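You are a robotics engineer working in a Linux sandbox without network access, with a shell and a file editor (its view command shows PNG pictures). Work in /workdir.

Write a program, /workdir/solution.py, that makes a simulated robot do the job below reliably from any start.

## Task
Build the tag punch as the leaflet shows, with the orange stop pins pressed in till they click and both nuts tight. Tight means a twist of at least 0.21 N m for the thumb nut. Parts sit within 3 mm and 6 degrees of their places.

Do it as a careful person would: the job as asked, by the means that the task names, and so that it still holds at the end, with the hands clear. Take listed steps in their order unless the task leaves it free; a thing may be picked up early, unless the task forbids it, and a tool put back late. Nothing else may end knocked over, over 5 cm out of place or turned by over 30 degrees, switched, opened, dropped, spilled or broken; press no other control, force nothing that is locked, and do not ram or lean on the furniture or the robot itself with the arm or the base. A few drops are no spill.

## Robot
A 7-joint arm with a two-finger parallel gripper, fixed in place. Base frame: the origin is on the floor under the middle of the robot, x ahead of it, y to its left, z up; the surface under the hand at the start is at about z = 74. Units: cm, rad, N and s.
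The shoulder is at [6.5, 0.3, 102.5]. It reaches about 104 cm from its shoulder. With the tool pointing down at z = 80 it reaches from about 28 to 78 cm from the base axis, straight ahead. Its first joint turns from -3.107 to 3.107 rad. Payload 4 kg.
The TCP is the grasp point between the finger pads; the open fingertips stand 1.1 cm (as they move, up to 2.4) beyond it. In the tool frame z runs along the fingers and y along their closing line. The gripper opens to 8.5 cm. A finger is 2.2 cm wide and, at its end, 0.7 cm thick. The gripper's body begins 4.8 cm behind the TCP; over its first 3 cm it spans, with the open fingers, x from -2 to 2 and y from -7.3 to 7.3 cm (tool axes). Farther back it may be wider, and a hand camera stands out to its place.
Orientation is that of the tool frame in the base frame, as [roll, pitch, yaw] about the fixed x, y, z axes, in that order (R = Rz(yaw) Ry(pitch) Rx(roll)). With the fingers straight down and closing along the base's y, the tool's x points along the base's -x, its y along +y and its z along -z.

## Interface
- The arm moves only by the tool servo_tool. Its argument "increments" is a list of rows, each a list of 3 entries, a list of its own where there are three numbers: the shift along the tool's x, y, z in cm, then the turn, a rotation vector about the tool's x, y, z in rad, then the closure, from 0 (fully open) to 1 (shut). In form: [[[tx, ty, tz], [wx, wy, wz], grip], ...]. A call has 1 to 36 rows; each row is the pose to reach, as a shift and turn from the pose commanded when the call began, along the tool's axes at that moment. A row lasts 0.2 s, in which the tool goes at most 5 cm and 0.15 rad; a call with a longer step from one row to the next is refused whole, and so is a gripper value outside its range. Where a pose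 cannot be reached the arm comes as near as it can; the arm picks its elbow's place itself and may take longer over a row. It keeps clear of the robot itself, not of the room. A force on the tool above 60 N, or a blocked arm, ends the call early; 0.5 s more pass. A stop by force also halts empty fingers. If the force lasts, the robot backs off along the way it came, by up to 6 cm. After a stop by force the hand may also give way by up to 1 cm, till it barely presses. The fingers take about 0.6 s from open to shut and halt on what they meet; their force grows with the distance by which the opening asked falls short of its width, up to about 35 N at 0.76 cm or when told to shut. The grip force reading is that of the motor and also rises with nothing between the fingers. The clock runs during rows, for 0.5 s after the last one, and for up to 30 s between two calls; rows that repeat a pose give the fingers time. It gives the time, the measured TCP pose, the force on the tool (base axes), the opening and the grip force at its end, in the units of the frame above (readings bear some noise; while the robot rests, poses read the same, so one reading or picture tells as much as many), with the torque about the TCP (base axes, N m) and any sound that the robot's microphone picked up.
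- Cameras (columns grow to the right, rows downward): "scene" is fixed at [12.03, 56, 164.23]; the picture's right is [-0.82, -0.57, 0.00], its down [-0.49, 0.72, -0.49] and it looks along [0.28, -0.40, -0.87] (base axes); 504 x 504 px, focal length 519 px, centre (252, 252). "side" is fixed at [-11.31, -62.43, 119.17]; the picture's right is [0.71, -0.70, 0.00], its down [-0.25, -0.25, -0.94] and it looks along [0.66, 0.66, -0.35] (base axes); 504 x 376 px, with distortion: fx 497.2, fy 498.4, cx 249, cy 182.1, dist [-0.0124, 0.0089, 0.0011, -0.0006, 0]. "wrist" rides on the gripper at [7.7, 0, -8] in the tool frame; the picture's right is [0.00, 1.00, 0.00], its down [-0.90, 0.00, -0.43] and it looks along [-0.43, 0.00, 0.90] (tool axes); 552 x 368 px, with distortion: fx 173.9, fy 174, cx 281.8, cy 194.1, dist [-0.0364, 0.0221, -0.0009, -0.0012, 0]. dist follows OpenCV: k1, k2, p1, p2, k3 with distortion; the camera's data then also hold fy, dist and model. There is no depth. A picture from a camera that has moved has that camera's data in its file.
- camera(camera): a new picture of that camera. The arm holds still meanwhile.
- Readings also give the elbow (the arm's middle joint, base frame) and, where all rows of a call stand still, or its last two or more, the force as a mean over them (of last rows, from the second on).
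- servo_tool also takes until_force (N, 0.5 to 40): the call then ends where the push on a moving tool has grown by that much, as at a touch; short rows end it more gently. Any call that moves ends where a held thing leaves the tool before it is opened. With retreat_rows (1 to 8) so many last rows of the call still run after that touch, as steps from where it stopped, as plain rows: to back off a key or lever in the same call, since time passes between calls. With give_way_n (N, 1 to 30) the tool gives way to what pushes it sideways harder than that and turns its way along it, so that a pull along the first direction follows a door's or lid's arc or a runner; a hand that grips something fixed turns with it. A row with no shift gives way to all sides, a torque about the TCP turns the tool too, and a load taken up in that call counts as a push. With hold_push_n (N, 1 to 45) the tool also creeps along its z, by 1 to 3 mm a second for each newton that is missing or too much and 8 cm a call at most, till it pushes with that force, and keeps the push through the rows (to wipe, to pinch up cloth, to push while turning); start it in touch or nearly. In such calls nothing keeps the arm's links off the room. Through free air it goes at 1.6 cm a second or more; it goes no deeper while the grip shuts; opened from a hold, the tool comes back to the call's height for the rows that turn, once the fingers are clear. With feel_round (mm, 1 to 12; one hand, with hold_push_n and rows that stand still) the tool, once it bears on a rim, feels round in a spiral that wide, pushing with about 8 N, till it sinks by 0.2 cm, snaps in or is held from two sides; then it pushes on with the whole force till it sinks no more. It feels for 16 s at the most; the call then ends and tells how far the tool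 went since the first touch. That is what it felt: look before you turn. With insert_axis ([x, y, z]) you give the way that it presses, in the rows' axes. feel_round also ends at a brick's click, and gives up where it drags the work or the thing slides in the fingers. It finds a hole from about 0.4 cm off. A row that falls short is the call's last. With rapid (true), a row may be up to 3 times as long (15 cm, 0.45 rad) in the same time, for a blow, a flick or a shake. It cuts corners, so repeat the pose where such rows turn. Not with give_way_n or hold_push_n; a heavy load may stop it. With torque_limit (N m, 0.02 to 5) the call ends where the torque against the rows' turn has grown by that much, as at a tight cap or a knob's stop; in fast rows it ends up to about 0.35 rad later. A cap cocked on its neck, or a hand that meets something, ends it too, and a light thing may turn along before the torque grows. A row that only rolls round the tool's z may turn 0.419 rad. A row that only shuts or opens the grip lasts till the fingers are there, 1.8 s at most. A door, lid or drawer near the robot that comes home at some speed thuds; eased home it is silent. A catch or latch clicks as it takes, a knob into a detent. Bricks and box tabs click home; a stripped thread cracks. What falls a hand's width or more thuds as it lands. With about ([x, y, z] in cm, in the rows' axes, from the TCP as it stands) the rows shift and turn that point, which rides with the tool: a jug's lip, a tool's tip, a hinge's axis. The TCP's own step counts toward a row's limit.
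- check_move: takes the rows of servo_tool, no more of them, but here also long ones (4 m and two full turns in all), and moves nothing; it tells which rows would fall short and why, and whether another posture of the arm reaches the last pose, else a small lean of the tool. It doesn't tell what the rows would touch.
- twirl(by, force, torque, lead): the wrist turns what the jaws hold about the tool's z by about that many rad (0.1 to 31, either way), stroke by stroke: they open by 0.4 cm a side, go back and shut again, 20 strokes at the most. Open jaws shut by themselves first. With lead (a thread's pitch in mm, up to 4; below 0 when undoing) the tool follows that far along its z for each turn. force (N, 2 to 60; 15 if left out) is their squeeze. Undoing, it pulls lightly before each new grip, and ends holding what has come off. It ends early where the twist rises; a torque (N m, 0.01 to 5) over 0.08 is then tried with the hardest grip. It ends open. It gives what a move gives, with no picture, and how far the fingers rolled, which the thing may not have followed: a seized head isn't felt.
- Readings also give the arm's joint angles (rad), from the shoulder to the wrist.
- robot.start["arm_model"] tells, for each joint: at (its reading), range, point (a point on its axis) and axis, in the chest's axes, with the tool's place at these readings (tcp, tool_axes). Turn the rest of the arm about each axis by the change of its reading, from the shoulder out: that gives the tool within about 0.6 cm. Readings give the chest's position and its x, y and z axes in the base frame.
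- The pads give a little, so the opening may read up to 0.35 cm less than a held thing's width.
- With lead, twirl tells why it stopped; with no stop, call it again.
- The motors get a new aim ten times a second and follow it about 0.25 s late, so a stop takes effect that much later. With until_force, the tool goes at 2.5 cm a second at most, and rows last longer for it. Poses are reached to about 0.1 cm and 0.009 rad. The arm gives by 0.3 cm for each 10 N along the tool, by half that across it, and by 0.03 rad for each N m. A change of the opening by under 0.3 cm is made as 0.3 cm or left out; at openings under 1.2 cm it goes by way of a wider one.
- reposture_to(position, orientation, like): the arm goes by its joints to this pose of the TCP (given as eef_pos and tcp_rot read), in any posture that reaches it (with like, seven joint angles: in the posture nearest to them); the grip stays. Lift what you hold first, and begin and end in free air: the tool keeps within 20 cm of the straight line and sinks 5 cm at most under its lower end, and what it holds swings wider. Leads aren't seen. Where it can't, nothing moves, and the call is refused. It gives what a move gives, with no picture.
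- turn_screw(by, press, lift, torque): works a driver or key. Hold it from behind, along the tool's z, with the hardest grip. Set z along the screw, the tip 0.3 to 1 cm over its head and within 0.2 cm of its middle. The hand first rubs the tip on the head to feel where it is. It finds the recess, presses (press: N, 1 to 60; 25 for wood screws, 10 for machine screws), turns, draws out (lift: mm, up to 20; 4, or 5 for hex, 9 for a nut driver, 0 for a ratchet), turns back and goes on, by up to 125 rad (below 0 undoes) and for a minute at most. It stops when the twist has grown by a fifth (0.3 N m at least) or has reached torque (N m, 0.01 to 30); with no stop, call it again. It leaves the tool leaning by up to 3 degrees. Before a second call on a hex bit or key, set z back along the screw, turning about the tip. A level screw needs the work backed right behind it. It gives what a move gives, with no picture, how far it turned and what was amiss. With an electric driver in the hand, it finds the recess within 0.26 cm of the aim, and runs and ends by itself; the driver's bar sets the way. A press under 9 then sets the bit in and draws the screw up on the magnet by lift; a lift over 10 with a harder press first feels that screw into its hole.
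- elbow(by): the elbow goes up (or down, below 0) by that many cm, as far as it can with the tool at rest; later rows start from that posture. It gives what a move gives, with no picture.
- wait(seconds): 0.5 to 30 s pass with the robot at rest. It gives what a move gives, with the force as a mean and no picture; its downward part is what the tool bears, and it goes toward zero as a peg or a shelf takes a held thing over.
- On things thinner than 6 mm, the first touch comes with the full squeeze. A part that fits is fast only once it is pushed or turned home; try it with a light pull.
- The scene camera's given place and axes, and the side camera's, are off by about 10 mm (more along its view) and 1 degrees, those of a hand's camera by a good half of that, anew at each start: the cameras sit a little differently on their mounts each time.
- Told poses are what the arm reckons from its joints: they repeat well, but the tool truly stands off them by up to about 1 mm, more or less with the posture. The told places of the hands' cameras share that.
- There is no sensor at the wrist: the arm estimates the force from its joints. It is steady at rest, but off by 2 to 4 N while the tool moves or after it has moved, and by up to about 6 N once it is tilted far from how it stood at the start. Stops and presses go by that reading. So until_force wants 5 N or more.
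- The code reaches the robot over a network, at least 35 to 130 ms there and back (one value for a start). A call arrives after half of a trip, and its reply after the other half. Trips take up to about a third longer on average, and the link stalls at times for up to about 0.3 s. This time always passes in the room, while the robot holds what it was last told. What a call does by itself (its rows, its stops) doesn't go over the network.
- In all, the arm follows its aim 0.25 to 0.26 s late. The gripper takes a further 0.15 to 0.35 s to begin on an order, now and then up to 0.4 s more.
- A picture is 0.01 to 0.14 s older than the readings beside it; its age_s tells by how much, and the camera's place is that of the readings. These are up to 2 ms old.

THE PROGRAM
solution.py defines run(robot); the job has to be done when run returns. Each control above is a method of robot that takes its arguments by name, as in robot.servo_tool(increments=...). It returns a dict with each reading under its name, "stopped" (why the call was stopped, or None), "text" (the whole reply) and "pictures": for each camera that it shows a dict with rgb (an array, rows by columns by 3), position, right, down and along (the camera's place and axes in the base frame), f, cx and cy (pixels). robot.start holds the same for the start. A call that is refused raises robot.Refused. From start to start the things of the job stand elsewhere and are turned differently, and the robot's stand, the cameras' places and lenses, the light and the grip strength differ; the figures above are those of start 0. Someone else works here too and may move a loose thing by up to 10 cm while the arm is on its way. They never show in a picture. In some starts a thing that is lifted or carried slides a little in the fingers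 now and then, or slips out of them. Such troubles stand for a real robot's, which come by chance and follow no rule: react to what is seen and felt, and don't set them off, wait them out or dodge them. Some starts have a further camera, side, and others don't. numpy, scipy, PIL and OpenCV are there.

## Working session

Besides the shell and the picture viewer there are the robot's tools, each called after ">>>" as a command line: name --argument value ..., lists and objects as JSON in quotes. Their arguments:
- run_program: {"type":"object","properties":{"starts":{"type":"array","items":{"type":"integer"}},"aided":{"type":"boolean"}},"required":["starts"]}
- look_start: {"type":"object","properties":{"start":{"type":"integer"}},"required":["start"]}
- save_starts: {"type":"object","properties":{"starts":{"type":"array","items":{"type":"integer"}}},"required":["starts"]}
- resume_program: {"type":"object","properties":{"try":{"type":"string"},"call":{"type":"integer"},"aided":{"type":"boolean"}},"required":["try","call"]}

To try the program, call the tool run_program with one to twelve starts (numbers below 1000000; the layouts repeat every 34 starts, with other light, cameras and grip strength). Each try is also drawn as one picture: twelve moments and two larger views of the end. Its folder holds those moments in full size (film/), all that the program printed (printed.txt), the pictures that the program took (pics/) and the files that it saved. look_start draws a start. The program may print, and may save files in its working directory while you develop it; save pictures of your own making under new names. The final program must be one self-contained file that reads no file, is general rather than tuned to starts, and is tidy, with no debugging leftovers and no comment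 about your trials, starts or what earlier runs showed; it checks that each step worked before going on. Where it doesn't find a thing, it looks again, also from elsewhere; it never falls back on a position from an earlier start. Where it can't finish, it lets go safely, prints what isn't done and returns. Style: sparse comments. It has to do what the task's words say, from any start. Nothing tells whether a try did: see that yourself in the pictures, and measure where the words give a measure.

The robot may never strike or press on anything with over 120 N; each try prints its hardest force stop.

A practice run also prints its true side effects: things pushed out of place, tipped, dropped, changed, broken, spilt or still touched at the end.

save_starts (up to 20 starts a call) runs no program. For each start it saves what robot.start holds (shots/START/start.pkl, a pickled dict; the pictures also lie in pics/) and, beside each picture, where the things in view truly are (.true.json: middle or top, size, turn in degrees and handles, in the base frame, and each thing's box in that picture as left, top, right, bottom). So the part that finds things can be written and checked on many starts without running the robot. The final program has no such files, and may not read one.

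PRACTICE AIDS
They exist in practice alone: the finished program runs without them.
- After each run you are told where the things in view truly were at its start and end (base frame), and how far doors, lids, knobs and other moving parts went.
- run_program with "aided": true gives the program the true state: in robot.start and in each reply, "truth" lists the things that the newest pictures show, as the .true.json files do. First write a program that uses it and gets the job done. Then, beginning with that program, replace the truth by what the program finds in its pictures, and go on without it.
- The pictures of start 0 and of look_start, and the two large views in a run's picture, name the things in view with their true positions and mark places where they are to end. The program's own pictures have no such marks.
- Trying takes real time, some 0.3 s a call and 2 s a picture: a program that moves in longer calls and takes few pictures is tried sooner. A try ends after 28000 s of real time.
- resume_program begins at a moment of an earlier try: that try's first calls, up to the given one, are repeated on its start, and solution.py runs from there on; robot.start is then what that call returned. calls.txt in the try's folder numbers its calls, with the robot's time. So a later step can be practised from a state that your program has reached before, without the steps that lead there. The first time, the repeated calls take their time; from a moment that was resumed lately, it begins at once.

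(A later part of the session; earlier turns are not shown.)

```bash
cd /workdir && cat src/10_geometry.py src/15_parts.py src/20_arm.py
```

```text
"""Builds the tag punch: finds the parts with the hand camera, then fits them in the leaflet's order."""
from dataclasses import dataclass
from functools import cached_property

import cv2
import numpy as np
from scipy.spatial.transform import Rotation

TABLE = 74.0
UP = np.array([0.0, 0.0, 1.0])


class Setback(Exception):
    """A step did not work out; the text says what was seen or felt."""

    def __init__(self, text, hand=None):
        super().__init__(text)
        self.hand = hand  # the pose that the hand could not get to, if that was the trouble


# ---------------------------------------------------------------- geometry

def wrap(angle):
    return (angle + np.pi) % (2 * np.pi) - np.pi


def turn(vector):
    return cv2.Rodrigues(np.asarray(vector, float))[0]


def turn_of(matrix):
    return Rotation.from_matrix(matrix).as_rotvec()


def unit(vector):
    return vector / np.maximum(np.linalg.norm(vector, axis=-1, keepdims=True), 1e-9)


def flat(angle):
    return np.array([np.cos(angle), np.sin(angle), 0.0])


def apart(a, b):
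    return float(np.hypot(a[0] - b[0], a[1] - b[1]))


class Pose:
    def __init__(self, p=(0, 0, 0), R=None):
        self.p = np.array(p, float)
        self.R = np.eye(3) if R is None else np.array(R, float)

    def __mul__(self, other):
        return Pose(self.at(other.p), self.R @ other.R)

    def at(self, points):
        return np.asarray(points, float) @ self.R.T + self.p

    def local(self, points):
        return (np.asarray(points, float) - self.p) @ self.R

    def inverse(self):
        return Pose(-self.p @ self.R, self.R.T)

    def moved(self, shift):
        return Pose(self.p + shift, self.R)

    def raised(self, by):
        return self.moved(by * UP)

    @property
    def yaw(self):
        return float(np.arctan2(self.R[1, 0], self.R[0, 0]))

    @property
    def tilt(self):
        return float(np.arccos(np.clip(abs(self.R[2, 2]), 0, 1)))


def angle_between(a, b):
    return float(np.arccos(np.clip((np.trace(a.R.T @ b.R) - 1) / 2, -1, 1)))


def level(p, yaw=0.0):
    return Pose(p, turn(yaw * UP))


def between(a, b, step):
    spin = turn_of(a.R.T @ b.R)
    n = int(max(1, np.ceil(np.linalg.norm(b.p - a.p) / step), np.ceil(np.linalg.norm(spin) / 0.14)))
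    return [Pose(a.p + (b.p - a.p) * k / n, a.R @ turn(spin * k / n)) for k in range(1, n + 1)]


def hand_axes(heading, lean=0.0):
    """Fingers down, the camera on the side of heading; lean swings the fingers toward that side."""
    return turn(heading * UP) @ np.diag([1.0, -1.0, -1.0]) @ turn([0, lean, 0])


@dataclass
class Solid:
    """A box, or a drum about its z axis."""
    frame: Pose
    half: np.ndarray
    round: bool = False

    def placed(self, pose):
        return Solid(pose * self.frame, self.half, self.round)

    def distance(self, points):
        d = np.abs(self.frame.local(points))
        if self.round:
            d = np.stack([np.hypot(d[..., 0], d[..., 1]) - self.half[0], d[..., 2] - self.half[2]], -1)
        else:
            d = d - self.half
        return np.linalg.norm(np.maximum(d, 0), axis=-1) + np.minimum(d.max(-1), 0)

    def hides(self, points, eye, swell):
        half, origin = self.half + swell, self.frame.local(eye)
        ray = self.frame.local(points) - origin
        ray[np.abs(ray) < 1e-9] = 1e-9
        a, b = (-half - origin) / ray, (half - origin) / ray
        enter, leave = np.minimum(a, b).max(1), np.maximum(a, b).min(1)
        if self.round:
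            square = (ray[:, :2] ** 2).sum(1)
            middle = -(ray[:, :2] @ origin[:2]) / square
            chord = np.sqrt(np.maximum(middle ** 2 - (origin[:2] @ origin[:2] - half[0] ** 2) / square, 0))
            enter, leave = np.maximum(enter, middle - chord), np.minimum(leave, middle + chord)
        return (enter < leave) & (leave > 0) & (enter < 1)

    def skin(self, spacing):
        """Points spread over the surface."""
        counts = np.ceil(2 * self.half / spacing).astype(int) + 1
        if self.round:
            counts[:2] = max(counts[0], 5)
        grid = np.stack(np.meshgrid(*[np.linspace(-1, 1, n) for n in counts]), -1).reshape(-1, 3)
        grid = grid[np.abs(grid).max(1) > 0.999]
        if self.round:
            grid[:, :2] = unit(grid[:, :2]) * np.abs(grid[:, :2]).max(1, keepdims=True)
        return self.frame.at(grid * self.half)


def box(x, y, z):
    spans = np.sort(np.array([x, y, z], float))
    return Solid(Pose(spans.mean(1)), np.diff(spans).ravel() / 2)


def drum(radius, low, high, x=0.0, y=0.0):
    return Solid(Pose((x, y, (low + high) / 2)), np.array([radius, radius, (high - low) / 2]), True)


def lowest(solids, pose):
    """The height of the lowest corner of these solids when their frame is at pose."""
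    return min(pose.at(solid.frame.p)[2] - np.abs(pose.R[2] @ solid.frame.R) @ solid.half for solid in solids)


def hidden(points, eye, solids, swell):
    out = np.zeros(len(points), bool)
    for solid in solids:
        out |= solid.hides(points, eye, swell)
    return out


def finger_reach(opening):
    """How far the fingertips stand beyond the TCP; they swing on a parallel linkage."""
    return float(np.sqrt(5.715 ** 2 - (opening / 2 - 0.5) ** 2) - 3.27)


def finger_solids(opening):
    tip, gap = finger_reach(opening), opening / 2
    solids = [box((-1.95, 1.95), (-7.2, 7.2), (-10.4, -5.2))]
    for s in (-1, 1):
        solids += [box((-1.1, 1.1), (s * gap, s * (gap + 0.72)), (tip - 3.8, tip)),
                   box((-0.8, 0.8), (s * gap, s * (gap + 1.35)), (tip - 3.8, tip - 0.5)),
                   box((-1.5, 1.5), (s * gap, s * (gap + 3.2)), (tip - 5.2, tip - 3.7)),
                   box((-1.95, 1.95), (s * min(gap, 1.0), s * min(gap + 4.5, 7.4)), (tip - 7.6, tip - 5.0))]
    return solids


HAND_BODY = [drum(3.9, -16, -10.2), drum(4.7, -34, -16), box((-5.6, -1.9), (-1.8, 1.8), (-12.6, -8.6)),
             box((6.4, 10.1), (-1.6, 1.6), (-12, -8.2)), box((3.7, 6.5), (-0.8, 0.8), (-12.5, -10)),
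             box((3.7, 8.3), (-4.7, 4.7), (-17.6, -13.3))]


# ---------------------------------------------------------------- the parts

def circle(x, y, z, radius):
    a = np.linspace(0, 2 * np.pi, int(14 + 16 * radius), endpoint=False)
    return (np.c_[x + radius * np.cos(a), y + radius * np.sin(a), z + 0 * a], np.c_[-np.sin(a), np.cos(a), 0 * a])


def stroke(a, b):
    a, b = np.array(a, float), np.array(b, float)
    n = int(np.ceil(np.linalg.norm(b - a) / 0.35))
    return a + np.outer((np.arange(n) + 0.5) / n, b - a), np.tile(unit(b - a), (n, 1))


@dataclass(eq=False)
class Kind:
    """A part's shape, from the middle of its underside. The first solid is the one that is gripped."""
    name: str
    colour: str
    solids: list
    holes: list = ()
    plain: bool = False  # top and sides look alike, so that only the outline shows well
    stand: float = 0.0  # height of the rack or block that it is laid out on
    grip: float = 0.15  # height of the fingertips above its underside
    squeeze: float = 9.0

    def __post_init__(self):
        self.body = self.solids[0]
        self.round = self.body.round
        self.width = 2 * self.body.half[1]
        self.centre = self.body.frame.p
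        self.height = self.centre[2] + self.body.half[2]
        self.reversible = len(self.solids) == 1
        self.flip = Pose(2 * self.centre, turn([np.pi, 0, 0]))

    def edges(self, eye):
        """Points and tangents of the edges that show best from eye, in the part's own frame."""
        side = 1 if eye[2] > self.centre[2] else -1
        face = self.centre[2] + side * self.body.half[2]
        sidelong = abs(unit(eye - self.centre)[2]) < 0.55
        curves = [circle(x, y, face, radius) for x, y, radius in self.holes if not (sidelong and self.round)]
        for solid in self.solids:
            (x, y, z), (a, b, c) = solid.frame.p, solid.half
            near, far = z + side * c, z - side * c
            if solid.round:
                toward = np.arctan2(eye[1] - y, eye[0] - x)
                spread = np.arccos(min(1.0, a / max(apart(eye, (x, y)), 1e-6)))
                points, tangents = circle(x, y, near, a)
                curves.append((points, tangents))
                if self.plain or c > 3 * a or (sidelong and self.round):
                    flanks = [np.array([x, y, 0]) + a * flat(toward + s * spread) for s in (-1, 1)]
                    curves += [stroke(p + near * UP, p + far * UP) for p in flanks if spread > 0.5]
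                    facing = (points - (x, y, near)) @ flat(toward) > a * np.cos(spread)
                    curves.append((points[facing] + (far - near) * UP, tangents[facing]))
            else:
                corners = np.array([(a, b), (-a, b), (-a, -b), (a, -b), (a, b)]) + (x, y)
                facing = [eye[1] > y + b, eye[0] < x - a, eye[1] < y - b, eye[0] > x + a]
                for p, q, faces in zip(corners, corners[1:], facing):
                    at = far if self.plain and faces else near
                    curves.append(stroke((*p, at), (*q, at)))
        points, tangents = (np.vstack(part) for part in zip(*curves))
        shown = ~hidden(points, eye, self.solids, -0.03)
        return points[shown], tangents[shown]


POSTS = (-7.8, 7.8)
POCKETS = (-4.2, 0.0, 4.2)
PIN_HOLES = ((-4.0, 3.7), (4.0, 3.7))
BASE_TOP, POST_TOP, NUT_TIGHT, STUD_TOP = 2.2, 9.9, 10.35, 12.15
LEAD = 0.125


def ring(name, colour, radius, height, bore, **more):
    return Kind(name, colour, [drum(radius, 0, height)], [(0, 0, bore)], **more)


def plate(name, colour, height, bore=None, **more):
    holes = [(x, 0, 0.64) for x in POSTS] + [(x, 0, bore) for x in POCKETS if bore]
    return Kind(name, colour, [box((-9.7, 9.7), (-2, 2), (0, height))], holes, stand=1.2, **more)


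BASE = Kind("base", "other", [box((-10, 10), (-4.0, 5.2), (0, BASE_TOP))]
            + [drum(0.6, BASE_TOP, POST_TOP - 0.25, x) for x in POSTS]
            + [drum(0.29, STUD_TOP - 0.1, STUD_TOP, x) for x in POSTS],
            [(x, 0, 0.84) for x in POCKETS] + [(x, y, 0.33) for x, y in PIN_HOLES])
BUTTON = Kind("die button", "black", [drum(0.79, 0.03, 1.76)], [(0, 0, 0.37)], plain=True, grip=0.75)
COLLAR = ring("spacer collar", "yellow", 1.17, 0.8, 0.67, grip=0.12)
SPRING = Kind("rubber spring", "red", [drum(1.38, 0.15, 2.3)], [(0, 0, 0.62)], plain=True, grip=0.5, squeeze=0.65)
WASHER = ring("washer", "grey", 1.17, 0.4, 0.46, stand=1.1, grip=0.04)
NUT = ring("thumb nut", "yellow", 1.46, 1.5, 0.47, grip=0.3)
PIN = Kind("stop pin", "orange", [drum(0.69, 0.8, 2.6), drum(0.28, 0, 0.8)], plain=True, stand=3.6, grip=1.25)
PUNCH = Kind("hole punch", "grey", [drum(0.62, 3.9, 4.75), drum(0.25, 0, 3.9)], grip=3.95)
DIE_PLATE = plate("die plate", "grey", 0.8, 0.86)
STRIPPER = plate("stripper plate", "yellow", 0.8, 0.36)
PUNCH_PLATE = plate("punch plate", "black", 0.8, 0.32, plain=True)
HEAD_PLATE = plate("head plate", "blue", 1.2, grip=0.3)
BLOCK = Kind("pin block", "timber", [box((-11.5, 11.5), (-2.2, 2.2), (0, 4.4))])
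LEAFLET = Kind("leaflet", "white", [box((-21, 21), (0, 29.7), (-0.3, 0))])


@dataclass(eq=False)
class Thing:
    kind: Kind
    pose: Pose
    views: tuple = ()  # the close pictures in which it was made out, if it had to be searched for

    @property
    def solids(self):
        return [solid.placed(self.pose) for solid in self.kind.solids]

    @property
    def middle(self):
        return self.pose.at(self.kind.centre)

    @property
    def fallen(self):
        return self.kind.round and self.pose.R[2, 2] < 0.999


@dataclass(eq=False)
class Seat:
    """A part's place in the base's frame."""
    kind: Kind
    x: float
    y: float
    z: float
    gates: tuple  # heights at which it may catch on its way down
    catch: float  # how far off it may be and still go in
    drop: float = 0.0  # the last of the way, where the fingers cannot follow

    def pose(self, z, spin=0.0):
        return level((self.x, self.y, z), spin)


ON_POSTS = (STUD_TOP, POST_TOP)
SEATS = [*[Seat(BUTTON, x, 0, 1.2, (BASE_TOP,), 0.05, 0.42) for x in POCKETS],
         *[Seat(PIN, x, y, 1.4, (BASE_TOP,), 0.09) for x, y in PIN_HOLES],
         Seat(DIE_PLATE, 0, 0, 2.2, (*ON_POSTS, 3.0), 0.08),
         *[Seat(COLLAR, x, 0, 3.0, ON_POSTS, 0.1, 2.1) for x in POSTS],
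         Seat(STRIPPER, 0, 0, 3.8, ON_POSTS, 0.08),
         *[Seat(SPRING, x, 0, 4.6, ON_POSTS, 0.1, 0.15) for x in POSTS],
         Seat(PUNCH_PLATE, 0, 0, 7.0, ON_POSTS, 0.08),
         *[Seat(PUNCH, x, 0, 4.0, (7.8, 4.6), 0.08, 0.1) for x in POCKETS],
         Seat(HEAD_PLATE, 0, 0, 8.8, ON_POSTS, 0.08),
         *[Seat(WASHER, x, 0, 10.0, (STUD_TOP,), 0.1, 0.15) for x in POSTS],
         *[Seat(NUT, x, 0, 11.07, (STUD_TOP,), 0.1) for x in POSTS]]


# ---------------------------------------------------------------- the arm

class Arm:
    """Moves the tool in base coordinates and keeps the arm in its elbow-up posture."""
    UPPER, FORE, HAND = 42.08, 31.43, 30.95
    MOST_TWIST = 2.75

    def __init__(self, robot):
        self.robot = robot
        self.shoulder = np.array(robot.start["chest position"]) + [*robot.start["arm_model"]["point"][0][:2], 0]
        self.clicked = False
        self.read(robot.start)
        self.aim = self.pose
        self.closure = float(np.clip(1 - self.opening / 8.5, 0, 1))

    def read(self, reply):
        self.reply = reply
        self.pose = Pose(reply["eef_pos"], Rotation.from_euler("xyz", reply["tcp_rot"]).as_matrix())
        self.opening = reply["opening"]
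        self.force = np.array(reply["wrist_force"])
        self.joints = reply["joint angles"]
        self.clicked |= any(line.startswith("heard") and ("snap" in line or "click" in line)
                            for line in reply["text"].lower().splitlines())

    def polar(self, p):
        d = np.asarray(p)[:2] - self.shoulder[:2]
        return float(np.arctan2(d[1], d[0])), float(np.hypot(*d))

    def point(self, azimuth, radius, z):
        return np.array([*(self.shoulder + radius * flat(azimuth))[:2], z])

    def twist(self, pose):
        return wrap(pose.yaw - self.polar(pose.p)[0])

    def stretch(self, pose):
        return float(np.linalg.norm(pose.p - self.HAND * pose.R[:, 2] - self.shoulder))

    def reaches(self, pose):
        if not (25.2 < self.stretch(pose) < 72.3 and abs(self.twist(pose)) < self.MOST_TWIST - pose.tilt):
            return False
        if pose.tilt < 0.35:
            return True
        azimuth, shoulder, _, elbow = self.posture(pose)[:4]
        fingers = pose.R[:, 2] @ turn(azimuth * UP) @ turn([0, shoulder + elbow, 0])
        return -0.33 < fingers[2] < 0.97 and abs(np.arctan2(fingers[1], fingers[0])) < 1.9

    def drawn_in(self, pose):
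        """The pose, shifted toward or away from the shoulder till the arm reaches it."""
        outward = flat(self.polar(pose.p)[0])
        for _ in range(80):
            stretch = self.stretch(pose)
            if 25.2 < stretch < 72.3:
                break
            pose = pose.moved(outward * (0.5 if stretch < 50 else -0.5))
        return pose

    def posture(self, pose):
        wrist = pose.p - self.HAND * pose.R[:, 2]
        azimuth, radius = self.polar(wrist)
        d = np.clip(self.stretch(pose), 24.5, 73.4)
        elbow = np.arccos((d * d - self.UPPER ** 2 - self.FORE ** 2) / (2 * self.UPPER * self.FORE))
        shoulder = np.arctan2(radius, wrist[2] - self.shoulder[2]) - np.arcsin(self.FORE * np.sin(elbow) / d)
        return [azimuth, shoulder, 0.0, elbow, 0.0, np.pi - shoulder - elbow, self.twist(pose)]

    def unwind(self, pose):
        self.read(self.robot.reposture_to(position=pose.p.tolist(), like=[float(q) for q in self.posture(pose)],
                                          orientation=Rotation.from_matrix(pose.R).as_euler("xyz").tolist()))
        self.aim = pose

    def follow(self, poses, touching=False, **options):
        """Runs one row per pose; tells whether the last one was reached."""
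        while poses:
            rows = []
            for pose in poses[:36]:
                spin = turn_of(self.aim.R.T @ pose.R)
                if np.linalg.norm(spin) > 2.8:
                    break
                rows.append([self.aim.local(pose.p).tolist(), spin.tolist(), self.closure])
            self.read(self.robot.servo_tool(increments=rows, **options))
            self.aim, poses = poses[len(rows) - 1], poses[len(rows):]
            miss, spin = self.pose.p - self.aim.p, turn_of(self.aim.R.T @ self.pose.R)
            if self.reply["stopped"] or "out of reach" in self.reply["text"]:
                self.aim = self.pose
                return False
            if not touching:
                # The commanded pose is not told, so its estimate is drawn toward the measured one.
                far = np.linalg.norm(miss) > 0.15 or np.linalg.norm(spin) > 0.012
                gain = 1.0 if far else 0.15
                self.aim = Pose(self.aim.p + gain * miss, self.aim.R @ turn(gain * spin))
                if np.linalg.norm(miss) > 1.0 or np.linalg.norm(spin) > 0.05:
                    return False
        return True

    def line(self, goal, step=2.5, rest=0, **options):
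        return self.follow(between(self.aim, goal, step) + [goal] * rest, **options)

    def move(self, goal, **options):
        if not self.line(goal, **options):
            raise Setback("the arm stopped short of its aim", goal)

    def ease(self, goal, limit=10, step=0.35):
        """Moves till the goal is reached or something resists; tells which. The force reading can stop it for nothing."""
        start, way = self.aim, unit(goal.p - self.aim.p)
        for _ in range(3):
            before = self.pose
            if not self.line(goal, step, touching=True, until_force=limit):
                self.aim = Pose(start.p + way * ((self.pose.p - start.p) @ way), goal.R)
            if (goal.p - self.pose.p) @ way < 0.15:
                return True
            if np.linalg.norm(self.pose.p - before.p) < 0.15:
                break
        return False

    def press(self, place, most, floor):
        """Pushes down over place till a click, that force or that height. The arm bends aside under load."""
        idle = self.force
        while not self.clicked and self.force[2] - idle[2] < most and self.pose.p[2] > floor:
            x, y, _ = place - self.pose.p + 0.007 * (self.force - idle)
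            if not self.line(self.aim.moved((x, y, -0.25)), step=0.1, touching=True) or self.aim.p[2] < floor - 2.6:
                break
            note("<%.2f %.2f %.2f F%s>" % (*(self.pose.p - place), (self.force - idle).round()), end="")  #D

    def relax(self):
        """Takes the load off whatever the hand bears on."""
        self.line(Pose(self.pose.p, self.aim.R), step=0.5, touching=True)

    def shaft(self, pose, z):
        """Poses from this one up to the height z: straight up as far as the arm reaches, then inward."""
        n = int(np.ceil(max(z - pose.p[2], 0) / 2.5))
        return [pose] + [self.drawn_in(pose.raised((z - pose.p[2]) * k / n)) for k in range(1, n + 1)]

    def arc(self, start, goal):
        """Poses along an arc about the shoulder, the hand turning the way that the last joint allows."""
        def split(pose):
            return (np.array([*self.polar(pose.p), pose.p[2], self.twist(pose)]),
                    turn_of(hand_axes(pose.yaw).T @ pose.R))
        (a, lean_a), (b, lean_b) = split(start), split(goal)
        a[3] = self.joints[6] + wrap(a[3] - self.joints[6])
        d = b - a
        length = np.linalg.norm([d[0] * max(a[1], b[1]), d[1], d[2]])
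        n = int(np.ceil(max(1, length / 3.5, (abs(d[0] + d[3]) + np.linalg.norm(lean_b - lean_a)) / 0.135)))
        poses = []
        for k in np.arange(1, n + 1) / n:
            azimuth, radius, z, twist = a + d * k
            axes = hand_axes(azimuth + twist) @ turn(lean_a + (lean_b - lean_a) * k)
            poses.append(self.drawn_in(Pose(self.point(azimuth, radius, z), axes)))
        return poses

    def run(self, poses):
        rows = []
        for a, b in zip([self.aim] + poses, poses):
            rows += between(a, b, 4.0)
        return self.follow(rows)

    def twirl(self, by):
        """Turns a nut; gives how far, and whether the twist rose to tight."""
        self.read(self.robot.twirl(by=by, force=20, torque=0.3 if by > 0 else 0.45, lead=np.copysign(1.25, by)))
        self.aim = self.pose
        return abs(self.reply["fingers rolled"]), "torque asked" in (self.reply["stopped"] or "")

    def jaws(self, opening):
        self.closure = float(np.clip(1 - opening / 8.5, 0, 1))
        self.follow([self.aim], touching=True)
```

```bash
cd /workdir && cat src/30_vision.py src/40_plan.py
```

```text
# ---------------------------------------------------------------- pictures

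class Camera:
    """The hand camera; mount is how it really sits, against its told place."""

    def __init__(self, robot, arm):
        self.robot, self.arm = robot, arm
        self.mount = Pose()
        self.hands = []

    @property
    def to_hand(self):
        """The hand as seen from the camera's told place: a mean, since each pose reading bears some noise."""
        return Pose(np.mean([hand.p for hand in self.hands], 0), squared(np.mean([hand.R for hand in self.hands], 0)))

    def look(self):
        picture = self.robot.camera(camera="wrist")["pictures"]["wrist"]
        self.hands.append(told_place(picture).inverse() * self.arm.pose)
        return View(picture, self, self.arm.opening)


def squared(matrix):
    u, _, vt = np.linalg.svd(matrix)
    return u @ vt


def told_place(picture):
    return Pose(picture["position"], squared(np.array([picture["right"], picture["down"], picture["along"]]).T))


class View:
    def __init__(self, picture, camera, opening):
        self.camera = camera
        # Blur mixes light, not pixel values, so edges are found in linear light.
        self.light = cv2.GaussianBlur((np.asarray(picture["rgb"], np.float32) / 255) ** 2.2, (0, 0), 0.5)
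        self.image = 255 * self.light ** (1 / 2.2)
        self.told = told_place(picture)
        self.hand = self.told * camera.to_hand
        self.fingers = [solid.placed(self.hand) for solid in finger_solids(opening)]
        self.focus = np.array([picture["f"], picture.get("fy", picture["f"])])
        self.centre = np.array([picture["cx"], picture["cy"]]) - 0.5
        self.dist = np.array(picture.get("dist", np.zeros(5)), float)

    @property
    def eye(self):
        return self.told * self.camera.mount

    @cached_property
    def colours(self):
        return colour_layers(self.light)

    def pixels(self, local):
        depth = np.maximum(local[..., 2], 1e-3)
        x, y = np.clip(local[..., 0] / depth, -3, 3), np.clip(local[..., 1] / depth, -3, 3)
        k1, k2, p1, p2 = self.dist[:4]
        r = x * x + y * y
        bulge = 1 + k1 * r + k2 * r * r
        return np.stack([x * bulge + 2 * p1 * x * y + p2 * (r + 2 * x * x),
                         y * bulge + p1 * (r + 2 * y * y) + 2 * p2 * x * y], -1) * self.focus + self.centre

    def project(self, points):
        return self.pixels(self.eye.local(points))

    def inside(self, pixels, border=2):
        return ((pixels > border) & (pixels < np.array(self.image.shape[1::-1]) - 1 - border)).all(-1)

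    def sample(self, pixels, layer=None, smooth=cv2.INTER_LINEAR):
        return cv2.remap(self.image if layer is None else layer, pixels.astype(np.float32), None, smooth)

    def clear_of(self, solids):
        """A layer that is 1 where neither the fingers nor these solids are in the picture."""
        height, width = self.image.shape[:2]
        pixels = np.stack(np.meshgrid(np.arange(1.5, width, 4), np.arange(1.5, height, 4)), -1)
        rays = np.dstack([(pixels - self.centre) / self.focus, np.ones(pixels.shape[:2])])
        ends = self.eye.at(200 * rays).reshape(-1, 3)
        clear = ~hidden(ends, self.eye.p, self.fingers + list(solids), 0.3)
        return cv2.resize(clear.reshape(pixels.shape[:2]).astype(np.float32), (width, height))

    def edges(self, kind, pose, others):
        """The visible edge points of a part, and their normals in the picture."""
        eye = self.eye.p
        points, tangents = kind.edges(pose.local(eye))
        points, tangents = pose.at(points), tangents @ pose.R.T
        pixels = self.project(points)
        shown = self.inside(pixels, 5) & ~hidden(points, eye, self.fingers, 0.1) & ~hidden(points, eye, others, -0.02)
        along = unit(self.project(points + 0.01 * tangents) - pixels)
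        return points[shown], (along[:, ::-1] * (1, -1))[shown]

    def nearest_edges(self, pixels, normals, reach):
        """Offsets along the normals to the best edge within reach, and its contrast."""
        steps = np.arange(-reach - 1, reach + 1.01, 0.25)
        profile = self.sample(pixels[:, None] + steps[:, None] * normals[:, None], self.light, cv2.INTER_CUBIC)
        profile *= 116 / (np.abs(profile).mean(1, keepdims=True) + 0.004) ** 0.55
        slope = np.linalg.norm(profile[:, 4:] - profile[:, :-4], axis=2)
        before, here, after, offsets = slope[:, :-4], slope[:, 2:-2], slope[:, 4:], steps[4:-4]
        peaks = here * (here >= slope[:, 1:-3]) * (here >= slope[:, 3:-1])
        best = np.arange(len(pixels)), np.argmax(np.sqrt(peaks) * np.exp(-0.5 * (offsets / reach) ** 2), 1)
        bend = np.minimum(before[best] - 2 * here[best] + after[best], -1e-6)
        return offsets[best[1]] + 0.5 * np.clip(0.5 * (before[best] - after[best]) / bend, -1, 1), peaks[best]


def nudged(pose, step):
    return pose * Pose(step[:3], turn(step[3:6]))


def align(kind, pose, views, spans, others=()):
    """Shifts a part, by up to these spans, to where its edges match the pictures best."""
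    steps = [np.linspace(-span, span, 2 * int(span / 0.1) + 1) for span in spans]
    shifts = np.stack(np.meshgrid(*steps), -1).reshape(-1, 3)
    score = np.zeros(len(shifts))
    for view in views:
        points, normals = view.edges(kind, pose, others)
        if len(points):
            pixels = view.project(points + shifts[:, None])
            slope = np.linalg.norm(view.sample(pixels + 0.7 * normals) - view.sample(pixels - 0.7 * normals), axis=2)
            score += np.sqrt(np.minimum(slope, 60)).sum(1)
    return pose.moved(shifts[np.argmax(score)])


def likeness(kind, pose, views, others):
    """The share of the part's body that shows its colour."""
    points = pose.at(kind.centre + 0.7 * (kind.body.skin(0.8) - kind.centre))
    shades = []
    for view in views:
        pixels = view.project(points)
        shown = view.inside(pixels) & ~hidden(points, view.eye.p, view.fingers + others, -0.02)
        shades += list(view.sample(pixels[None], view.colours[kind.colour])[0, shown])
    return float(np.mean(shades)) if shades else 0.0


def fit(kind, pose, views, slack, others=(), reaches=(3, 2, 1.5, 1.5), pivot=(0, 0, 0), calibrate=False):
    """Fits a part's edges to the pictures. slack is how far it may shift and turn about pivot, on its own axes.

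    Gives the pose and the share of its edges that the pictures bear out."""
    camera, hinge = views[0].camera, Pose(pivot)
    scale = np.r_[slack, [1.0] * 3 + [0.03] * 3 if calibrate else []]
    start, mount, state, support = pose * hinge, camera.mount, np.zeros(len(scale)), 0.0

    def poses(x):
        x = x * scale
        return nudged(start, x) * hinge.inverse(), nudged(mount, x[6:]) if calibrate else mount

    for reach in reaches:
        pose, camera.mount = poses(state)
        varied = [poses(state + 1e-3 * axis) for axis in np.eye(len(scale))]
        rows = []
        for view in views:
            points, normals = view.edges(kind, pose, others)
            if len(points):
                pixels, own = view.project(points), pose.local(points)
                slopes = [((view.pixels((view.told * m).local(p.at(own))) - pixels) * normals).sum(1) / 1e-3
                          for p, m in varied]
                rows.append(np.column_stack([*view.nearest_edges(pixels, normals, reach), *slopes]))
        if sum(map(len, rows)) < 8:
            return pose, 0.0
        rows = np.vstack(rows)
        offsets, contrast, slopes = rows[:, 0], rows[:, 1], rows[:, 2:]
        step = np.zeros(len(scale))
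        for _ in range(6):
            miss = offsets - slopes @ step
            weight = np.clip((contrast - 5) / 25, 0, 1) / (1 + (miss / (reach / 5)) ** 2) / 0.4 ** 2
            step = np.linalg.solve(slopes.T * weight @ slopes + np.eye(len(scale)), slopes.T * weight @ offsets - state)
        state = state + step
        support = float(np.mean((np.abs(offsets - slopes @ step) < 0.7) & (contrast > 9)))
    pose, camera.mount = poses(state)
    return pose, support


# ---------------------------------------------------------------- finding things by colour

HUES = {"green": (195, 250, 0.04), "yellow": (262, 298, 0.08), "wood": (298, 323, 0.07),
        "orange": (318, 345, 0.11), "red": (343, 375, 0.14), "blue": (100, 165, 0.10)}


def ramp(value, low, high):
    return np.clip((value - low) / (high - low), 0, 1)


def colour_layers(light):
    """How much each pixel is of each colour. The green table top serves as the reference."""
    red, green, blue = light.transpose(2, 0, 1)
    mat = (green > 1.35 * red) & (green > 1.2 * blue) & (green > 0.04)
    reference = np.median(light[mat], 0) if mat.mean() > 0.01 else np.array([0.16, 0.3, 0.19])
    red, green, blue = (((light + 0.002) / reference * (0.52, 1, 0.63)) ** (1 / 2.2)).transpose(2, 0, 1)
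    total = red + green + blue
    a, b = (red - green) / total, (blue - green) / total
    hue, strength = np.degrees(np.arctan2(b, a)), np.hypot(a, b)
    layers = {name: ((hue - low) % 360 < high - low) * ramp(strength, 0.7 * least, 1.3 * least)
              for name, (low, high, least) in HUES.items()}
    layers["grey"] = ramp(strength, 0.075, 0.04) * ramp(total, 1.8, 2.3)
    layers["other"] = 1 - layers["green"]
    layers["timber"] = layers["wood"] + layers["yellow"]
    layers["white"] = ramp(strength, 0.06, 0.04) * ramp(total, 2.6, 3.2)
    layers["black"] = ramp(strength, 0.2, 0.14) * ramp(total + 5 * np.minimum(strength, 0.08), 2.45, 1.85)
    return {name: layer.astype(np.float32) for name, layer in layers.items()}


class Plan:
    """Pictures laid over one another, as maps of a level above the table."""

    def __init__(self, views, middle, span, step, screens=()):
        self.step = step
        steps = np.arange(-span, span, step)
        self.cells = np.stack(np.meshgrid(middle[0] + steps, middle[1] + steps, [TABLE]), -1)[:, :, 0]
        self.views = [(view, view.clear_of(screens)) for view in views]

    def layer(self, colour, height):
        """The share of the pictures that show this colour at each place, and the places that are seen at all."""
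        total, weights = np.zeros((2, *self.cells.shape[:2]), np.float32)
        coarse = cv2.resize(self.cells, None, fx=0.25, fy=0.25) + height * UP
        for view, clear in self.views:
            sight = view.eye.p - coarse
            sharp = (sight[..., 2] / np.linalg.norm(sight, axis=2) ** 2) ** 2
            pixels, sharp = (cv2.resize(x.astype(np.float32), total.shape[::-1]) for x in (view.project(coarse), sharp))
            weight = view.sample(pixels, clear) * sharp
            total += weight * view.sample(pixels, view.colours[colour])
            weights += weight
        return total / np.maximum(weights, 1e-9), (weights > 1e-6).astype(np.float32)

    def stencil(self, solids, reach):
        """The distance of nearby cells from the outline of these solids, seen from above."""
        n = int(reach / self.step)
        grid = np.stack(np.meshgrid(*[np.arange(-n, n + 1) * self.step] * 2, [0.0]), -1)[:, :, 0]
        return np.min([solid.distance(grid + solid.frame.p[2] * UP) for solid in solids], 0)

    def table(self):
        green, _ = self.layer("green", 0)
        count, labels, stats, _ = cv2.connectedComponentsWithStats(
            cv2.morphologyEx((green > 0.5).astype(np.uint8), cv2.MORPH_OPEN, np.ones((5, 5))))
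        if count < 2:
            raise Setback("the table is not in view")
        return cv2.convexHull(self.cells[labels == 1 + np.argmax(stats[1:, cv2.CC_STAT_AREA])][:, :2].astype(np.float32))

    def mask(self, outline):
        out = np.zeros(self.cells.shape[:2], np.uint8)
        cv2.fillConvexPoly(out, np.round((outline - self.cells[0, 0, :2]) / self.step).astype(np.int32), 1)
        return out > 0

    def bare_places(self, outline):
        """Places on the table, each with its distance from the nearest thing or edge."""
        green = cv2.blur(self.layer("green", 0.3)[0], (3, 3))
        free = cv2.distanceTransform(((green > 0.6) & self.mask(outline)).astype(np.uint8), cv2.DIST_L2, 5) * self.step
        return [(place, room) for place, room in zip(self.cells[::8, ::8].reshape(-1, 3), free[::8, ::8].ravel()) if room > 4]

    def under(self, things, margin):
        out = np.zeros(self.cells.shape[:2], bool)
        for thing in things:
            body = thing.solids[0]
            if thing.kind is not LEAFLET:
                out |= body.distance(self.cells + (body.frame.p[2] - TABLE) * UP) < margin
        return out

    def match(self, kind, stand, allowed):
        """Scores each place for a part that stands this high: its colour inside the outline, none around it."""
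        colour, seen = self.layer(kind.colour, stand + (kind.centre[2] if kind.plain else kind.height))
        best, yaws = np.full(colour.shape, -1.0), np.zeros(colour.shape)
        for yaw in [0.0] if kind.round else np.arange(0, np.pi, 0.065):
            solids = [solid.placed(level((0, 0, 0), yaw)) for solid in kind.solids]
            gap = self.stencil(solids, kind.body.half[0] + kind.body.half[1] + (3 if kind.round else 1))
            score = 0
            for sign, part in ((1, gap < 0), (-1, (gap > 0.25) & (gap < 1.1))):
                kernel = (part / part.sum()).astype(np.float32)
                score += sign * cv2.filter2D(colour, -1, kernel) / np.maximum(cv2.filter2D(seen, -1, kernel), 0.7)
            yaws[score > best] = yaw
            best = np.maximum(best, score)
        return np.where(allowed, best, -1), yaws

    def peaks(self, kind, stand, allowed, count):
        score, yaws = self.match(kind, stand, allowed)
        found = []
        for _ in range(count):
            at = np.unravel_index(np.argmax(score), score.shape)
            found.append((float(score[at]), level(self.cells[at] + stand * UP, yaws[at])))
            score[np.linalg.norm(self.cells - self.cells[at], axis=2) < 2 * kind.body.half[0] + 0.5] = -1
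        return found

    def patches(self, kind, allowed, count):
        """The middles of patches of a part's colour and size at any height, the clearest first."""
        found = []
        for height in np.arange(0.3, 6, 0.5):
            stand = height - (kind.centre[2] if kind.plain else kind.height)
            found += [(score, np.array([*pose.p[:2], TABLE + height]))
                      for score, pose in self.peaks(kind, stand, allowed, count)]
        kept = []
        for score, place in sorted(found, key=lambda entry: -entry[0]):
            if score > 0.12 and all(apart(place, other) > 0.6 * kind.width for _, other in kept):
                kept.append((score, place))
        return kept[:count]

    def leaflet(self):
        """The white card that leans back from a line on the table."""
        slope = Pose(R=turn([1.05, 0, 0]))
        rows = [(y, self.layer("white", slope.at((0, y, 0))[2])[0]) for y in (0.8, 8, 16, 24)]
        rows.append((-1.5, self.layer("other", 0)[0]))
        n, across = int(30 / self.step), np.arange(-24.5, 25)
        best = (-np.inf, None)
        for yaw in np.arange(0, 2 * np.pi, 0.06):
            score = 0
            for y, layer in rows:
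                kernel = np.zeros((2 * n + 1, 2 * n + 1), np.float32)
                points = level((0, 0, 0), yaw).at([(x, y * (0.5 if y > 0 else 1), 0) for x in across])
                column, row = np.round(points[:, :2] / self.step).astype(int).T + n
                np.add.at(kernel, (row, column), np.where(np.abs(across) < 21, 1 / 42, -1 / 8) if y > 0 else -2 / 50)
                score += cv2.filter2D(layer, -1, kernel, borderType=cv2.BORDER_CONSTANT)
            at = np.unravel_index(np.argmax(score), score.shape)
            best = max(best, (score[at], level(self.cells[at], yaw) * slope), key=lambda entry: entry[0])
        return best[1]
```

```bash
cd /workdir && cat src/45_bench.py src/50_room.py src/55_grips.py
```

```text
# ---------------------------------------------------------------- what stands on the table

FIXED = 1e-3
WIDE = (8, 6, 4, 3, 2, 1.5, 1.5)


def solids_of(things):
    return [solid for thing in things for solid in thing.solids]


def settle(kind, pose, views, others):
    """Fits a part that rests near this pose. A plate may lie aslant."""
    if kind.round:
        return fit(kind, pose, views, [0.3, 0.3, 0.01, FIXED, FIXED, FIXED], others, (2, 1.5, 1.5))
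    best = fit(kind, pose, views, [0.5, 0.5, 0.05, FIXED, FIXED, 0.04], others, WIDE[2:])
    if kind is not BLOCK and 0.2 < best[1] < (0.75 if kind.plain else 0.97):
        for roll, pitch in [(roll, pitch) for roll in (0, -0.3, 0.3) for pitch in (0, -0.09, 0.09)]:
            guess = level((*best[0].p[:2], TABLE + 0.6), best[0].yaw) * Pose(R=turn([roll, pitch, 0]))
            tried = fit(kind, guess, views, [0.5, 0.5, 0.6, 0.2, 0.06, 0.04], others, WIDE[1:])
            if tried[1] > best[1] + 0.02:
                best = tried
            if best[1] > 0.97:
                break
    return best


def attitudes(kind, yaw):
    """The ways in which a part may have come to rest."""
    if not kind.round:
        return [turn(yaw * UP) @ turn([roll, pitch, 0])
                for roll in (0, -0.3, 0.3, -0.6, 0.6) for pitch in (0, -0.1, 0.1, -0.2, 0.2)]
    rings = ((0, 1), (0.45, 6), (1.0, 8), (1.5, 10)) if kind.reversible else ((0, 1), (1.45, 16), (1.9, 8), (np.pi, 1))
    return [turn(2 * np.pi * k / count * UP) @ turn([0, tilt, 0]) for tilt, count in rings for k in range(count)]


def tumble(kind, guesses, views, others):
    """Fits a part freely from each of these guesses; gives the best pose, and how well it is borne out."""
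    slack = [0.5, 0.5, 0.5] + ([0.4, 0.4, FIXED] if kind.round else [0.2, 0.08, 0.05])

    def tried(pose, reaches):
        pose, support = fit(kind, pose, views, slack, others, reaches, kind.centre)
        sunk = TABLE - min(solid.placed(pose).skin(0.5)[:, 2].min() for solid in kind.solids)
        return pose, support * min(1.0, 0.4 + likeness(kind, pose, views, others)) - max(sunk - 0.15, 0)

    first = sorted((tried(pose, (5, 3) if kind.round else WIDE[:4]) for pose in guesses), key=lambda entry: -entry[1])
    pose, support = max((tried(pose, (3, 2, 1.5, 1.5)) for pose, _ in first[:5]), key=lambda entry: entry[1])
    if kind.reversible and pose.R[2, 2] < 0:
        pose = pose * kind.flip
    if kind.round and pose.R[2, 2] > 0.95:
        foot = pose.at(kind.centre) - kind.centre
        flat_on_table = foot[2] < TABLE + 0.2
        upright = fit(kind, Pose((*foot[:2], TABLE if flat_on_table else foot[2])), views,
                      [0.3, 0.3, 0.01 if flat_on_table else 0.2, FIXED, FIXED, FIXED], others)
        if pose.R[2, 2] > 0.996 or (flat_on_table and upright[1] > support - 0.08):
            pose = upright[0]
    return pose, support


class Bench:
    def __init__(self):
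        self.base = self.leaflet = self.outline = None
        self.loose, self.fitted, self.clutter, self.bare = [], [], np.zeros((0, 3)), []

    def stack(self, base=None):
        return [Thing(part.kind, (base or self.base.pose) * part.pose) for part in self.fitted]

    def things(self, but=None):
        return [thing for thing in [self.base, self.leaflet, *self.stack(), *self.loose] if thing is not but]

    def screens(self, near, but=None):
        """The solids that may hide a part at this place."""
        return solids_of(thing for thing in self.things(but) if apart(thing.middle, near) < 22)

    def obstacles(self, but=None):
        return Obstacles(self.things(but), self.clutter)

    def lay_out(self, views):
        """Finds the table top, the leaflet and the base; at first the base also serves to calibrate the camera."""
        plan = Plan(views, (35, 10), 85, 0.5)
        self.outline, leaflet = plan.table(), plan.leaflet()
        plan = Plan(views, (35, 10), 85, 0.5, Thing(LEAFLET, leaflet).solids)
        self.bare = plan.bare_places(self.outline)
        guesses = [level(pose.at(BASE.centre * (1, 1, 0)), pose.yaw + flip) * Pose(BASE.centre * (-1, -1, 0))
                   for _, pose in plan.peaks(BASE, 0, plan.mask(self.outline), 5) for flip in (0, np.pi)]
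        if self.base:
            guesses = [self.base.pose] + [pose for pose in guesses if apart(pose.p, self.base.pose.p) < 16
                                          and angle_between(pose, self.base.pose) < np.pi / 2]
        camera = views[0].camera
        mount, found = camera.mount, []
        for guess in guesses:
            camera.mount = mount
            found.append((*fit(BASE, guess, views, [0.5, 0.5, 0.01, FIXED, FIXED, 0.03], solids_of(self.stack(guess)),
                               WIDE, calibrate=not self.base), camera.mount))
        pose, support, camera.mount = max(found, key=lambda entry: entry[1])
        note("base", [round(entry[1], 2) for entry in found], pose.p, round(pose.yaw, 3))  #D
        if support < (0.5 if self.base else 0.65):
            camera.mount = mount
            raise Setback("the base is not to be seen")
        self.base = Thing(BASE, level((*pose.p[:2], TABLE), pose.yaw))
        self.leaflet = Thing(LEAFLET, fit(LEAFLET, leaflet, views, [1, 0.5, 0.5, 0.02, FIXED, 0.03], (), WIDE[:5])[0])

    def take_stock(self, views, kinds):
        """Finds these loose parts where they stand as laid out, the large ones first, and what else lies about."""
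        self.loose = []
        coarse, fine = (Plan(views, self.base.pose.p, 64, step, self.leaflet.solids) for step in (0.4, 0.25))
        for kind in sorted(dict.fromkeys(kinds), key=lambda kind: kind.round):
            plan, count = fine if kind.round else coarse, kinds.count(kind)
            covered = [thing for thing in [self.base, *self.loose] if (kind, thing.kind) != (PIN, BLOCK)]
            allowed = plan.mask(self.outline) & ~plan.under(covered, 0.3)
            found = []
            for match, pose in plan.peaks(kind, kind.stand, allowed, count + (7 if kind.round else 1)):
                if match > 0.25:
                    pose, support = settle(kind, pose, views, self.screens(pose.p))
                    found.append((support + 0.4 * match, support, pose))
            found.sort(key=lambda entry: -entry[0])
            note("  ", kind.name, *["%.2f" % entry[1] for entry in found[:count + 1]], end=";")  #D
            self.loose += [Thing(kind, pose) for _, support, pose in found[:count] if support > 0.55]
        self.clutter = np.zeros((0, 3))
        for colour, height in (("wood", 1.2), ("red", 2.4), ("blue", 2.4)):
            shown = (coarse.layer(colour, height)[0] > 0.5) & coarse.mask(self.outline) & ~coarse.under(self.things(), 0.4)
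            shown = cv2.morphologyEx(shown.astype(np.uint8), cv2.MORPH_OPEN, np.ones((2, 2))) > 0
            self.clutter = np.vstack([self.clutter, coarse.cells[shown] + (height - 0.4) * UP])
        note("clutter", len(self.clutter))  #D

    def lookalikes(self, kind):
        return solids_of(thing for thing in self.things() if thing.kind.colour in (kind.colour, "white")
                         or (thing.kind is BASE and kind.colour == "grey"))

    def leads(self, kind, views, near):
        """Places where a missing part may lie, the likeliest first."""
        plan = Plan(views, near, 48, 0.25 if kind.round else 0.5, self.lookalikes(kind))
        found = plan.patches(kind, plan.mask(self.outline), 8 if kind.round else 2)
        note("leads", [(round(score, 2), place.round(1)) for score, place in found])  #D
        return [place for score, place in sorted(found, key=lambda entry: apart(entry[1], near) / 60 - entry[0])]

    def make_out(self, kind, views, place):
        """Looks for a part near place, in whatever attitude, and takes it into stock; tells whether it is there."""
        plan = Plan(views, place, 7 if kind.round else 22, 0.15 if kind.round else 0.4, self.lookalikes(kind))
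        allowed, others = plan.mask(self.outline), self.screens(place)
        for score, middle in plan.patches(kind, allowed, 3 if kind.round else 1):
            yaw = 0 if kind.round else plan.peaks(kind, middle[2] - TABLE - kind.height, allowed, 1)[0][1].yaw
            middle = middle - (0 if kind.plain else kind.body.half[2]) * UP
            guesses = [Pose(middle, axes) * Pose(-kind.centre) for axes in attitudes(kind, yaw)]
            pose, support = tumble(kind, guesses, views, others)
            thing = Thing(kind, pose, tuple(views))
            note("   made out %.2f" % score, middle.round(1), "-> %.2f" % support, thing.middle.round(2), pose.R[:, 2].round(2))  #D
            for view in views: snap(view, kind, pose, others)  #D
            if support > 0.6 and all(solid.distance(thing.middle) > 0 for solid in others):
                self.loose.append(thing)
                self.clutter = self.clutter[thing.solids[0].distance(self.clutter) > 1.0]
                return True
        return False

    def refit(self, thing, views):
        """Corrects a loose part's pose by close pictures."""
        kind, others, pose = thing.kind, self.screens(thing.middle, thing), thing.pose
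        slack = [0.3, 0.3, 0.005, FIXED, FIXED, FIXED if kind.round else 0.03]
        if thing.fallen:
            slack[2:5] = 0.3, 0.1, 0.1
        elif kind is HEAD_PLATE or (not kind.round and (pose.tilt > 0.02 or thing.views)):
            slack[2:5] = 0.2, 0.1, 0.03
        if not thing.fallen:
            pose = align(kind, pose, views, (0.5, 0.5, 0), others)
        pose, support = fit(kind, pose, views + list(thing.views if thing.fallen else ()), slack, others, pivot=kind.centre)
        note("[%.2f %s]" % (support, (pose.p - thing.pose.p).round(2)), end=" ")  #D
        snap(views[-1], kind, pose, others)  #D
        if support < 0.45:
            raise Setback(f"the {kind.name} is not where it was seen")
        thing.pose = pose

    def refit_base(self, views, load=(), calibrate=False):
        """Corrects the base's pose. One picture may show little of it, so a large shift has to fit much better."""
        others = [Solid(solid.frame, solid.half + 0.2, solid.round)
                  for solid in self.screens(self.base.middle, self.base) + list(load)]
        loose = [0.2, 0.2, 0.003, 1e-4, 1e-4, 0.02]
        slack = loose if len(views) > 1 else [0.05, 0.05, 0.003, 1e-4, 1e-4, 0.002]
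        pose, support = fit(BASE, self.base.pose, views, slack, others, calibrate=calibrate)
        if support < 0.6:
            shifted = fit(BASE, self.base.pose, views, loose, others, WIDE[1:])
            if shifted[1] > max(support + 0.2, 0.7):
                pose, support = shifted
        note("base[%.2f %s %.3f]" % (support, self.base.pose.local(pose.p)[:2].round(2), wrap(pose.yaw - self.base.pose.yaw)), end=" ")  #D
        if support < 0.45:
            raise Setback("the base is not where it was seen")
        self.base.pose = pose


# ---------------------------------------------------------------- keeping clear

class Obstacles:
    """What the hand has to keep clear of, as a cloud of points."""

    def __init__(self, things, clutter):
        solids = [(solid, 1.2 if thing.kind is LEAFLET else 0.6) for thing in things for solid in thing.solids]
        solids += [(drum(0.4, POST_TOP, STUD_TOP, x).placed(thing.pose), 0.6)
                   for thing in things if thing.kind is BASE for x in POSTS]
        self.points = np.vstack([clutter] + [solid.skin(spacing) for solid, spacing in solids])

    def room(self, hand, opening, load=()):
        """The least gap around the hand. The fingertips may come close to what lies under them."""
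        fingers = [solid.placed(Pose((0, 0, -0.4))) for solid in finger_solids(opening)[1:]]
        body = finger_solids(opening)[:1] + HAND_BODY
        local = hand.local(self.points)
        local = local[(np.abs(local[:, :2]) < 14).all(1) & (local[:, 2] < 10) & (local[:, 2] > -38)]
        least = 3.0
        for solids, spare in ((fingers, 0.0), (body, 0.2), (load, 0.0)):
            for solid in solids:
                least = min(least, lowest([solid], hand) - TABLE + 0.6 - 6 * spare,
                            solid.distance(local).min(initial=9) - spare)
        return least

    def least_room(self, hands, opening, load=(), enough=0.0):
        least = 3.0
        for hand in hands:
            least = min(least, self.room(hand, opening, load))
            if least < enough:
                break
        return least


# ---------------------------------------------------------------- choosing how to hold a part

AMPLE, SCANT = 0.55, 0.15
CAMERA = (7.7, 0, -8)


@dataclass
class Grip:
    hold: Pose  # the part, in the hand's frame
    twin: Pose  # a turn that leaves the part looking the same
    opening: float

    def hand(self, pose):
        return pose * self.twin * self.hold.inverse()


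def hold_at(kind, lean, tips):
    axes = hand_axes(0, lean)
    return Pose(tips - finger_reach(kind.width) * axes[:, 2], axes).inverse()


def seating_holds(kind):
    """For each lean, the holds that leave the part's foot free, with their costs."""
    for lean in (0, 0.1, -0.1, 0.2, -0.2, 0.3, -0.3, 0.4, 0.5, 0.6, 0.7, 0.8):
        # A leaning hand is shifted so that the lower corners of its fingertips take the part.
        tips = np.array([np.clip(1.8 * lean, -0.5, 0.5), 0, kind.grip + 1.1 * abs(np.sin(lean))])
        shifts = [(0, 0, 0)] if kind.round else [(x, 0, z) for x in (0, 1.5, -1.5, 3, -3, 4.5, -4.5) for z in (0, 0.3)]
        yield [(5 * abs(lean) + 0.4 * abs(x) + 3 * z, hold_at(kind, lean, tips + (x, y, z))) for x, y, z in shifts]


def righting_holds(kind):
    """For each lean, the holds in which the pads cover enough of a round part, with their costs."""
    length = 2 * kind.body.half[2]
    axis = kind.centre + np.outer(np.linspace(-0.48, 0.48, 13), length * UP)
    for lean in np.arange(-10, 11) * np.pi / 20:
        axes, holds = hand_axes(0, lean), []
        for across in (0, -0.4, 0.4, -0.8, 0.8):
            for deep in (-0.2, 0, 0.15, 0.3, 0.45, 0.7):
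                hold = hold_at(kind, lean, kind.centre + axes @ (across, 0, deep))
                x, _, z = hold.at(axis).T
                covered = np.mean((np.abs(x) < 1.05) & (z < finger_reach(kind.width) - 0.03))
                if covered * length > min(0.55, 0.7 * length):
                    holds.append((lean ** 2 + 2.5 * (1 - covered) + 0.5 * abs(across) - deep, hold))
        yield holds


def spins_of(kind):
    return np.arange(0, 2 * np.pi, np.pi / 12 if kind.round else np.pi)


def best_of(options, room_of):
    """The cheapest option with ample room, or else the one with the most."""
    best, most = None, SCANT
    for _, option in sorted(options, key=lambda entry: entry[0]):
        room = room_of(option, most)
        if room >= AMPLE:
            return option
        if room > most + 0.03:
            best, most = option, room
    return best


def above_table(hand, opening):
    return lowest(finger_solids(opening)[1:3] + finger_solids(opening)[5:7], hand) > TABLE + 0.02


class Planner:
    def __init__(self, arm, bench):
        self.arm, self.bench = arm, bench
        self.shunned = []  # poses that the hand failed to get to

    def awkward(self, hand, target=None, screens=()):
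        blind = target is not None and hidden(np.array([target]), hand.at(CAMERA), screens, 0.6)[0]
        failed = sum(apart(hand.p, pose.p) < 6 and angle_between(hand, pose) < 0.25 for pose in self.shunned)
        return 0.12 * self.arm.twist(hand) ** 2 + 1.5 * blind + 2 * failed

    def way_in(self, seat, hold, opening):
        """The turn about the seat's axis that lets the hand bring a part down to it, or None."""
        base, obstacles = self.bench.base.pose, self.bench.obstacles()
        posts = self.bench.base.solids[1:] if seat.gates[0] < POST_TOP else []
        heights = np.arange(seat.z + seat.drop, STUD_TOP + 2, 1.0)
        options = []
        for spin in spins_of(seat.kind):
            hands = [base * seat.pose(z, spin) * hold.inverse() for z in heights]
            if self.arm.reaches(hands[0]) and self.arm.reaches(hands[0].raised(seat.gates[0] + 1 - heights[0])):
                cost = self.awkward(hands[0].raised(2), (base * seat.pose(seat.gates[0])).p, posts)
                options.append((cost + 0.3 * abs(np.cos(spin)), (spin, hands)))
        best = best_of(options, lambda option, least: obstacles.least_room(option[1], opening, enough=least))
        return best and best[0]

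    def way_down(self, kind, hold, near, lying=False):
        """The pose in which a part held like this can be set down on a bare place, or None."""
        arm, rest = self.arm, Pose()
        if lying:
            rest = Pose(kind.width / 2 * UP, turn([0, np.copysign(np.pi / 2, hold.R[0, 2]), 0]))
        if not above_table(Pose(TABLE * UP) * rest * hold.inverse(), kind.width):
            return None
        obstacles, options = self.bench.obstacles(), []
        for place, room in self.bench.bare:
            azimuth, radius = arm.polar(place)
            room = min([room] + [thing.solids[0].distance(place) for thing in self.bench.loose if apart(thing.middle, place) < 22])
            if 36 < radius < 66 and room > (4 if kind.round else 8):
                options.append((0.03 * apart(place, near) + 0.05 * abs(radius - 50) - 0.5 * min(room, 11), place, azimuth))
        poses = [(cost, level(place, azimuth + twist) * rest) for cost, place, azimuth
                 in sorted(options, key=lambda entry: entry[0])[:14] for twist in (0, -0.7, 0.7, -1.4, 1.4)]

        def room_of(pose, least):
            hands = [(pose * hold.inverse()).raised(by) for by in (0, 4, 12)]
            load = [solid.placed(hold) for solid in kind.solids]
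            return obstacles.least_room(hands, kind.width + 1.2, load, least) if all(map(arm.reaches, hands)) else -1

        return best_of([(cost + self.awkward(pose * hold.inverse()), pose) for cost, pose in poses], room_of)

    def grip(self, thing, holds, serves):
        """A grip that takes the part where it lies, with one of these holds that serves what follows; or None."""
        kind, obstacles = thing.kind, self.bench.obstacles(thing)
        screens = self.bench.screens(thing.middle, thing)
        twins = [level((0, 0, 0), spin) for spin in spins_of(kind)]
        if thing.fallen:
            up = thing.pose.R[2]
            twins = [level((0, 0, 0), np.arctan2(up[1], up[0])) * twin for twin in twins]
            twins += [twin * kind.flip for twin in twins if kind.reversible]
        options, serving = [], {}
        for group in filter(None, holds):
            for twin in twins:
                axes = (thing.pose * twin * group[0][1].inverse()).R
                if axes[2, 2] > -0.35 or abs(axes[2, 1]) > (0.3 if kind.round else 0.7):
                    continue
                for cost, hold in group:
                    hand = Grip(hold, twin, 0).hand(thing.pose)
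                    if self.arm.reaches(hand) and self.arm.reaches(hand.raised(4)):
                        cost += self.awkward(hand, thing.middle, screens) + thing.fallen * (hand.tilt ** 2 + 6 * abs(axes[2, 1]))
                        options += [(cost + extra, Grip(hold, twin, kind.width + 2 * gap))
                                    for gap, extra in ((0.7, 0), (0.35, 0.6))]

        def room_of(grip, least):
            hand = grip.hand(thing.pose)
            if serving.get(grip.hold) is False or not (above_table(hand, grip.opening) and above_table(hand, kind.width)):
                return -1
            room = obstacles.least_room(self.arm.shaft(hand, TABLE + 18), grip.opening, enough=least)
            if room > least and grip.hold not in serving:
                serving[grip.hold] = serves(grip.hold) is not None
            return room if serving.get(grip.hold, True) else -1

        return best_of(options, room_of)

    def to_seat(self, thing, seat):
        if thing.fallen:
            return None
        return self.grip(thing, seating_holds(thing.kind), lambda hold: self.way_in(seat, hold, thing.kind.width + 0.8))

    def to_table(self, thing, lying):
        kind = thing.kind
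        holds = righting_holds(kind) if kind.round else seating_holds(kind)
        return self.grip(thing, holds, lambda hold: self.way_down(kind, hold, thing.middle, lying))
```

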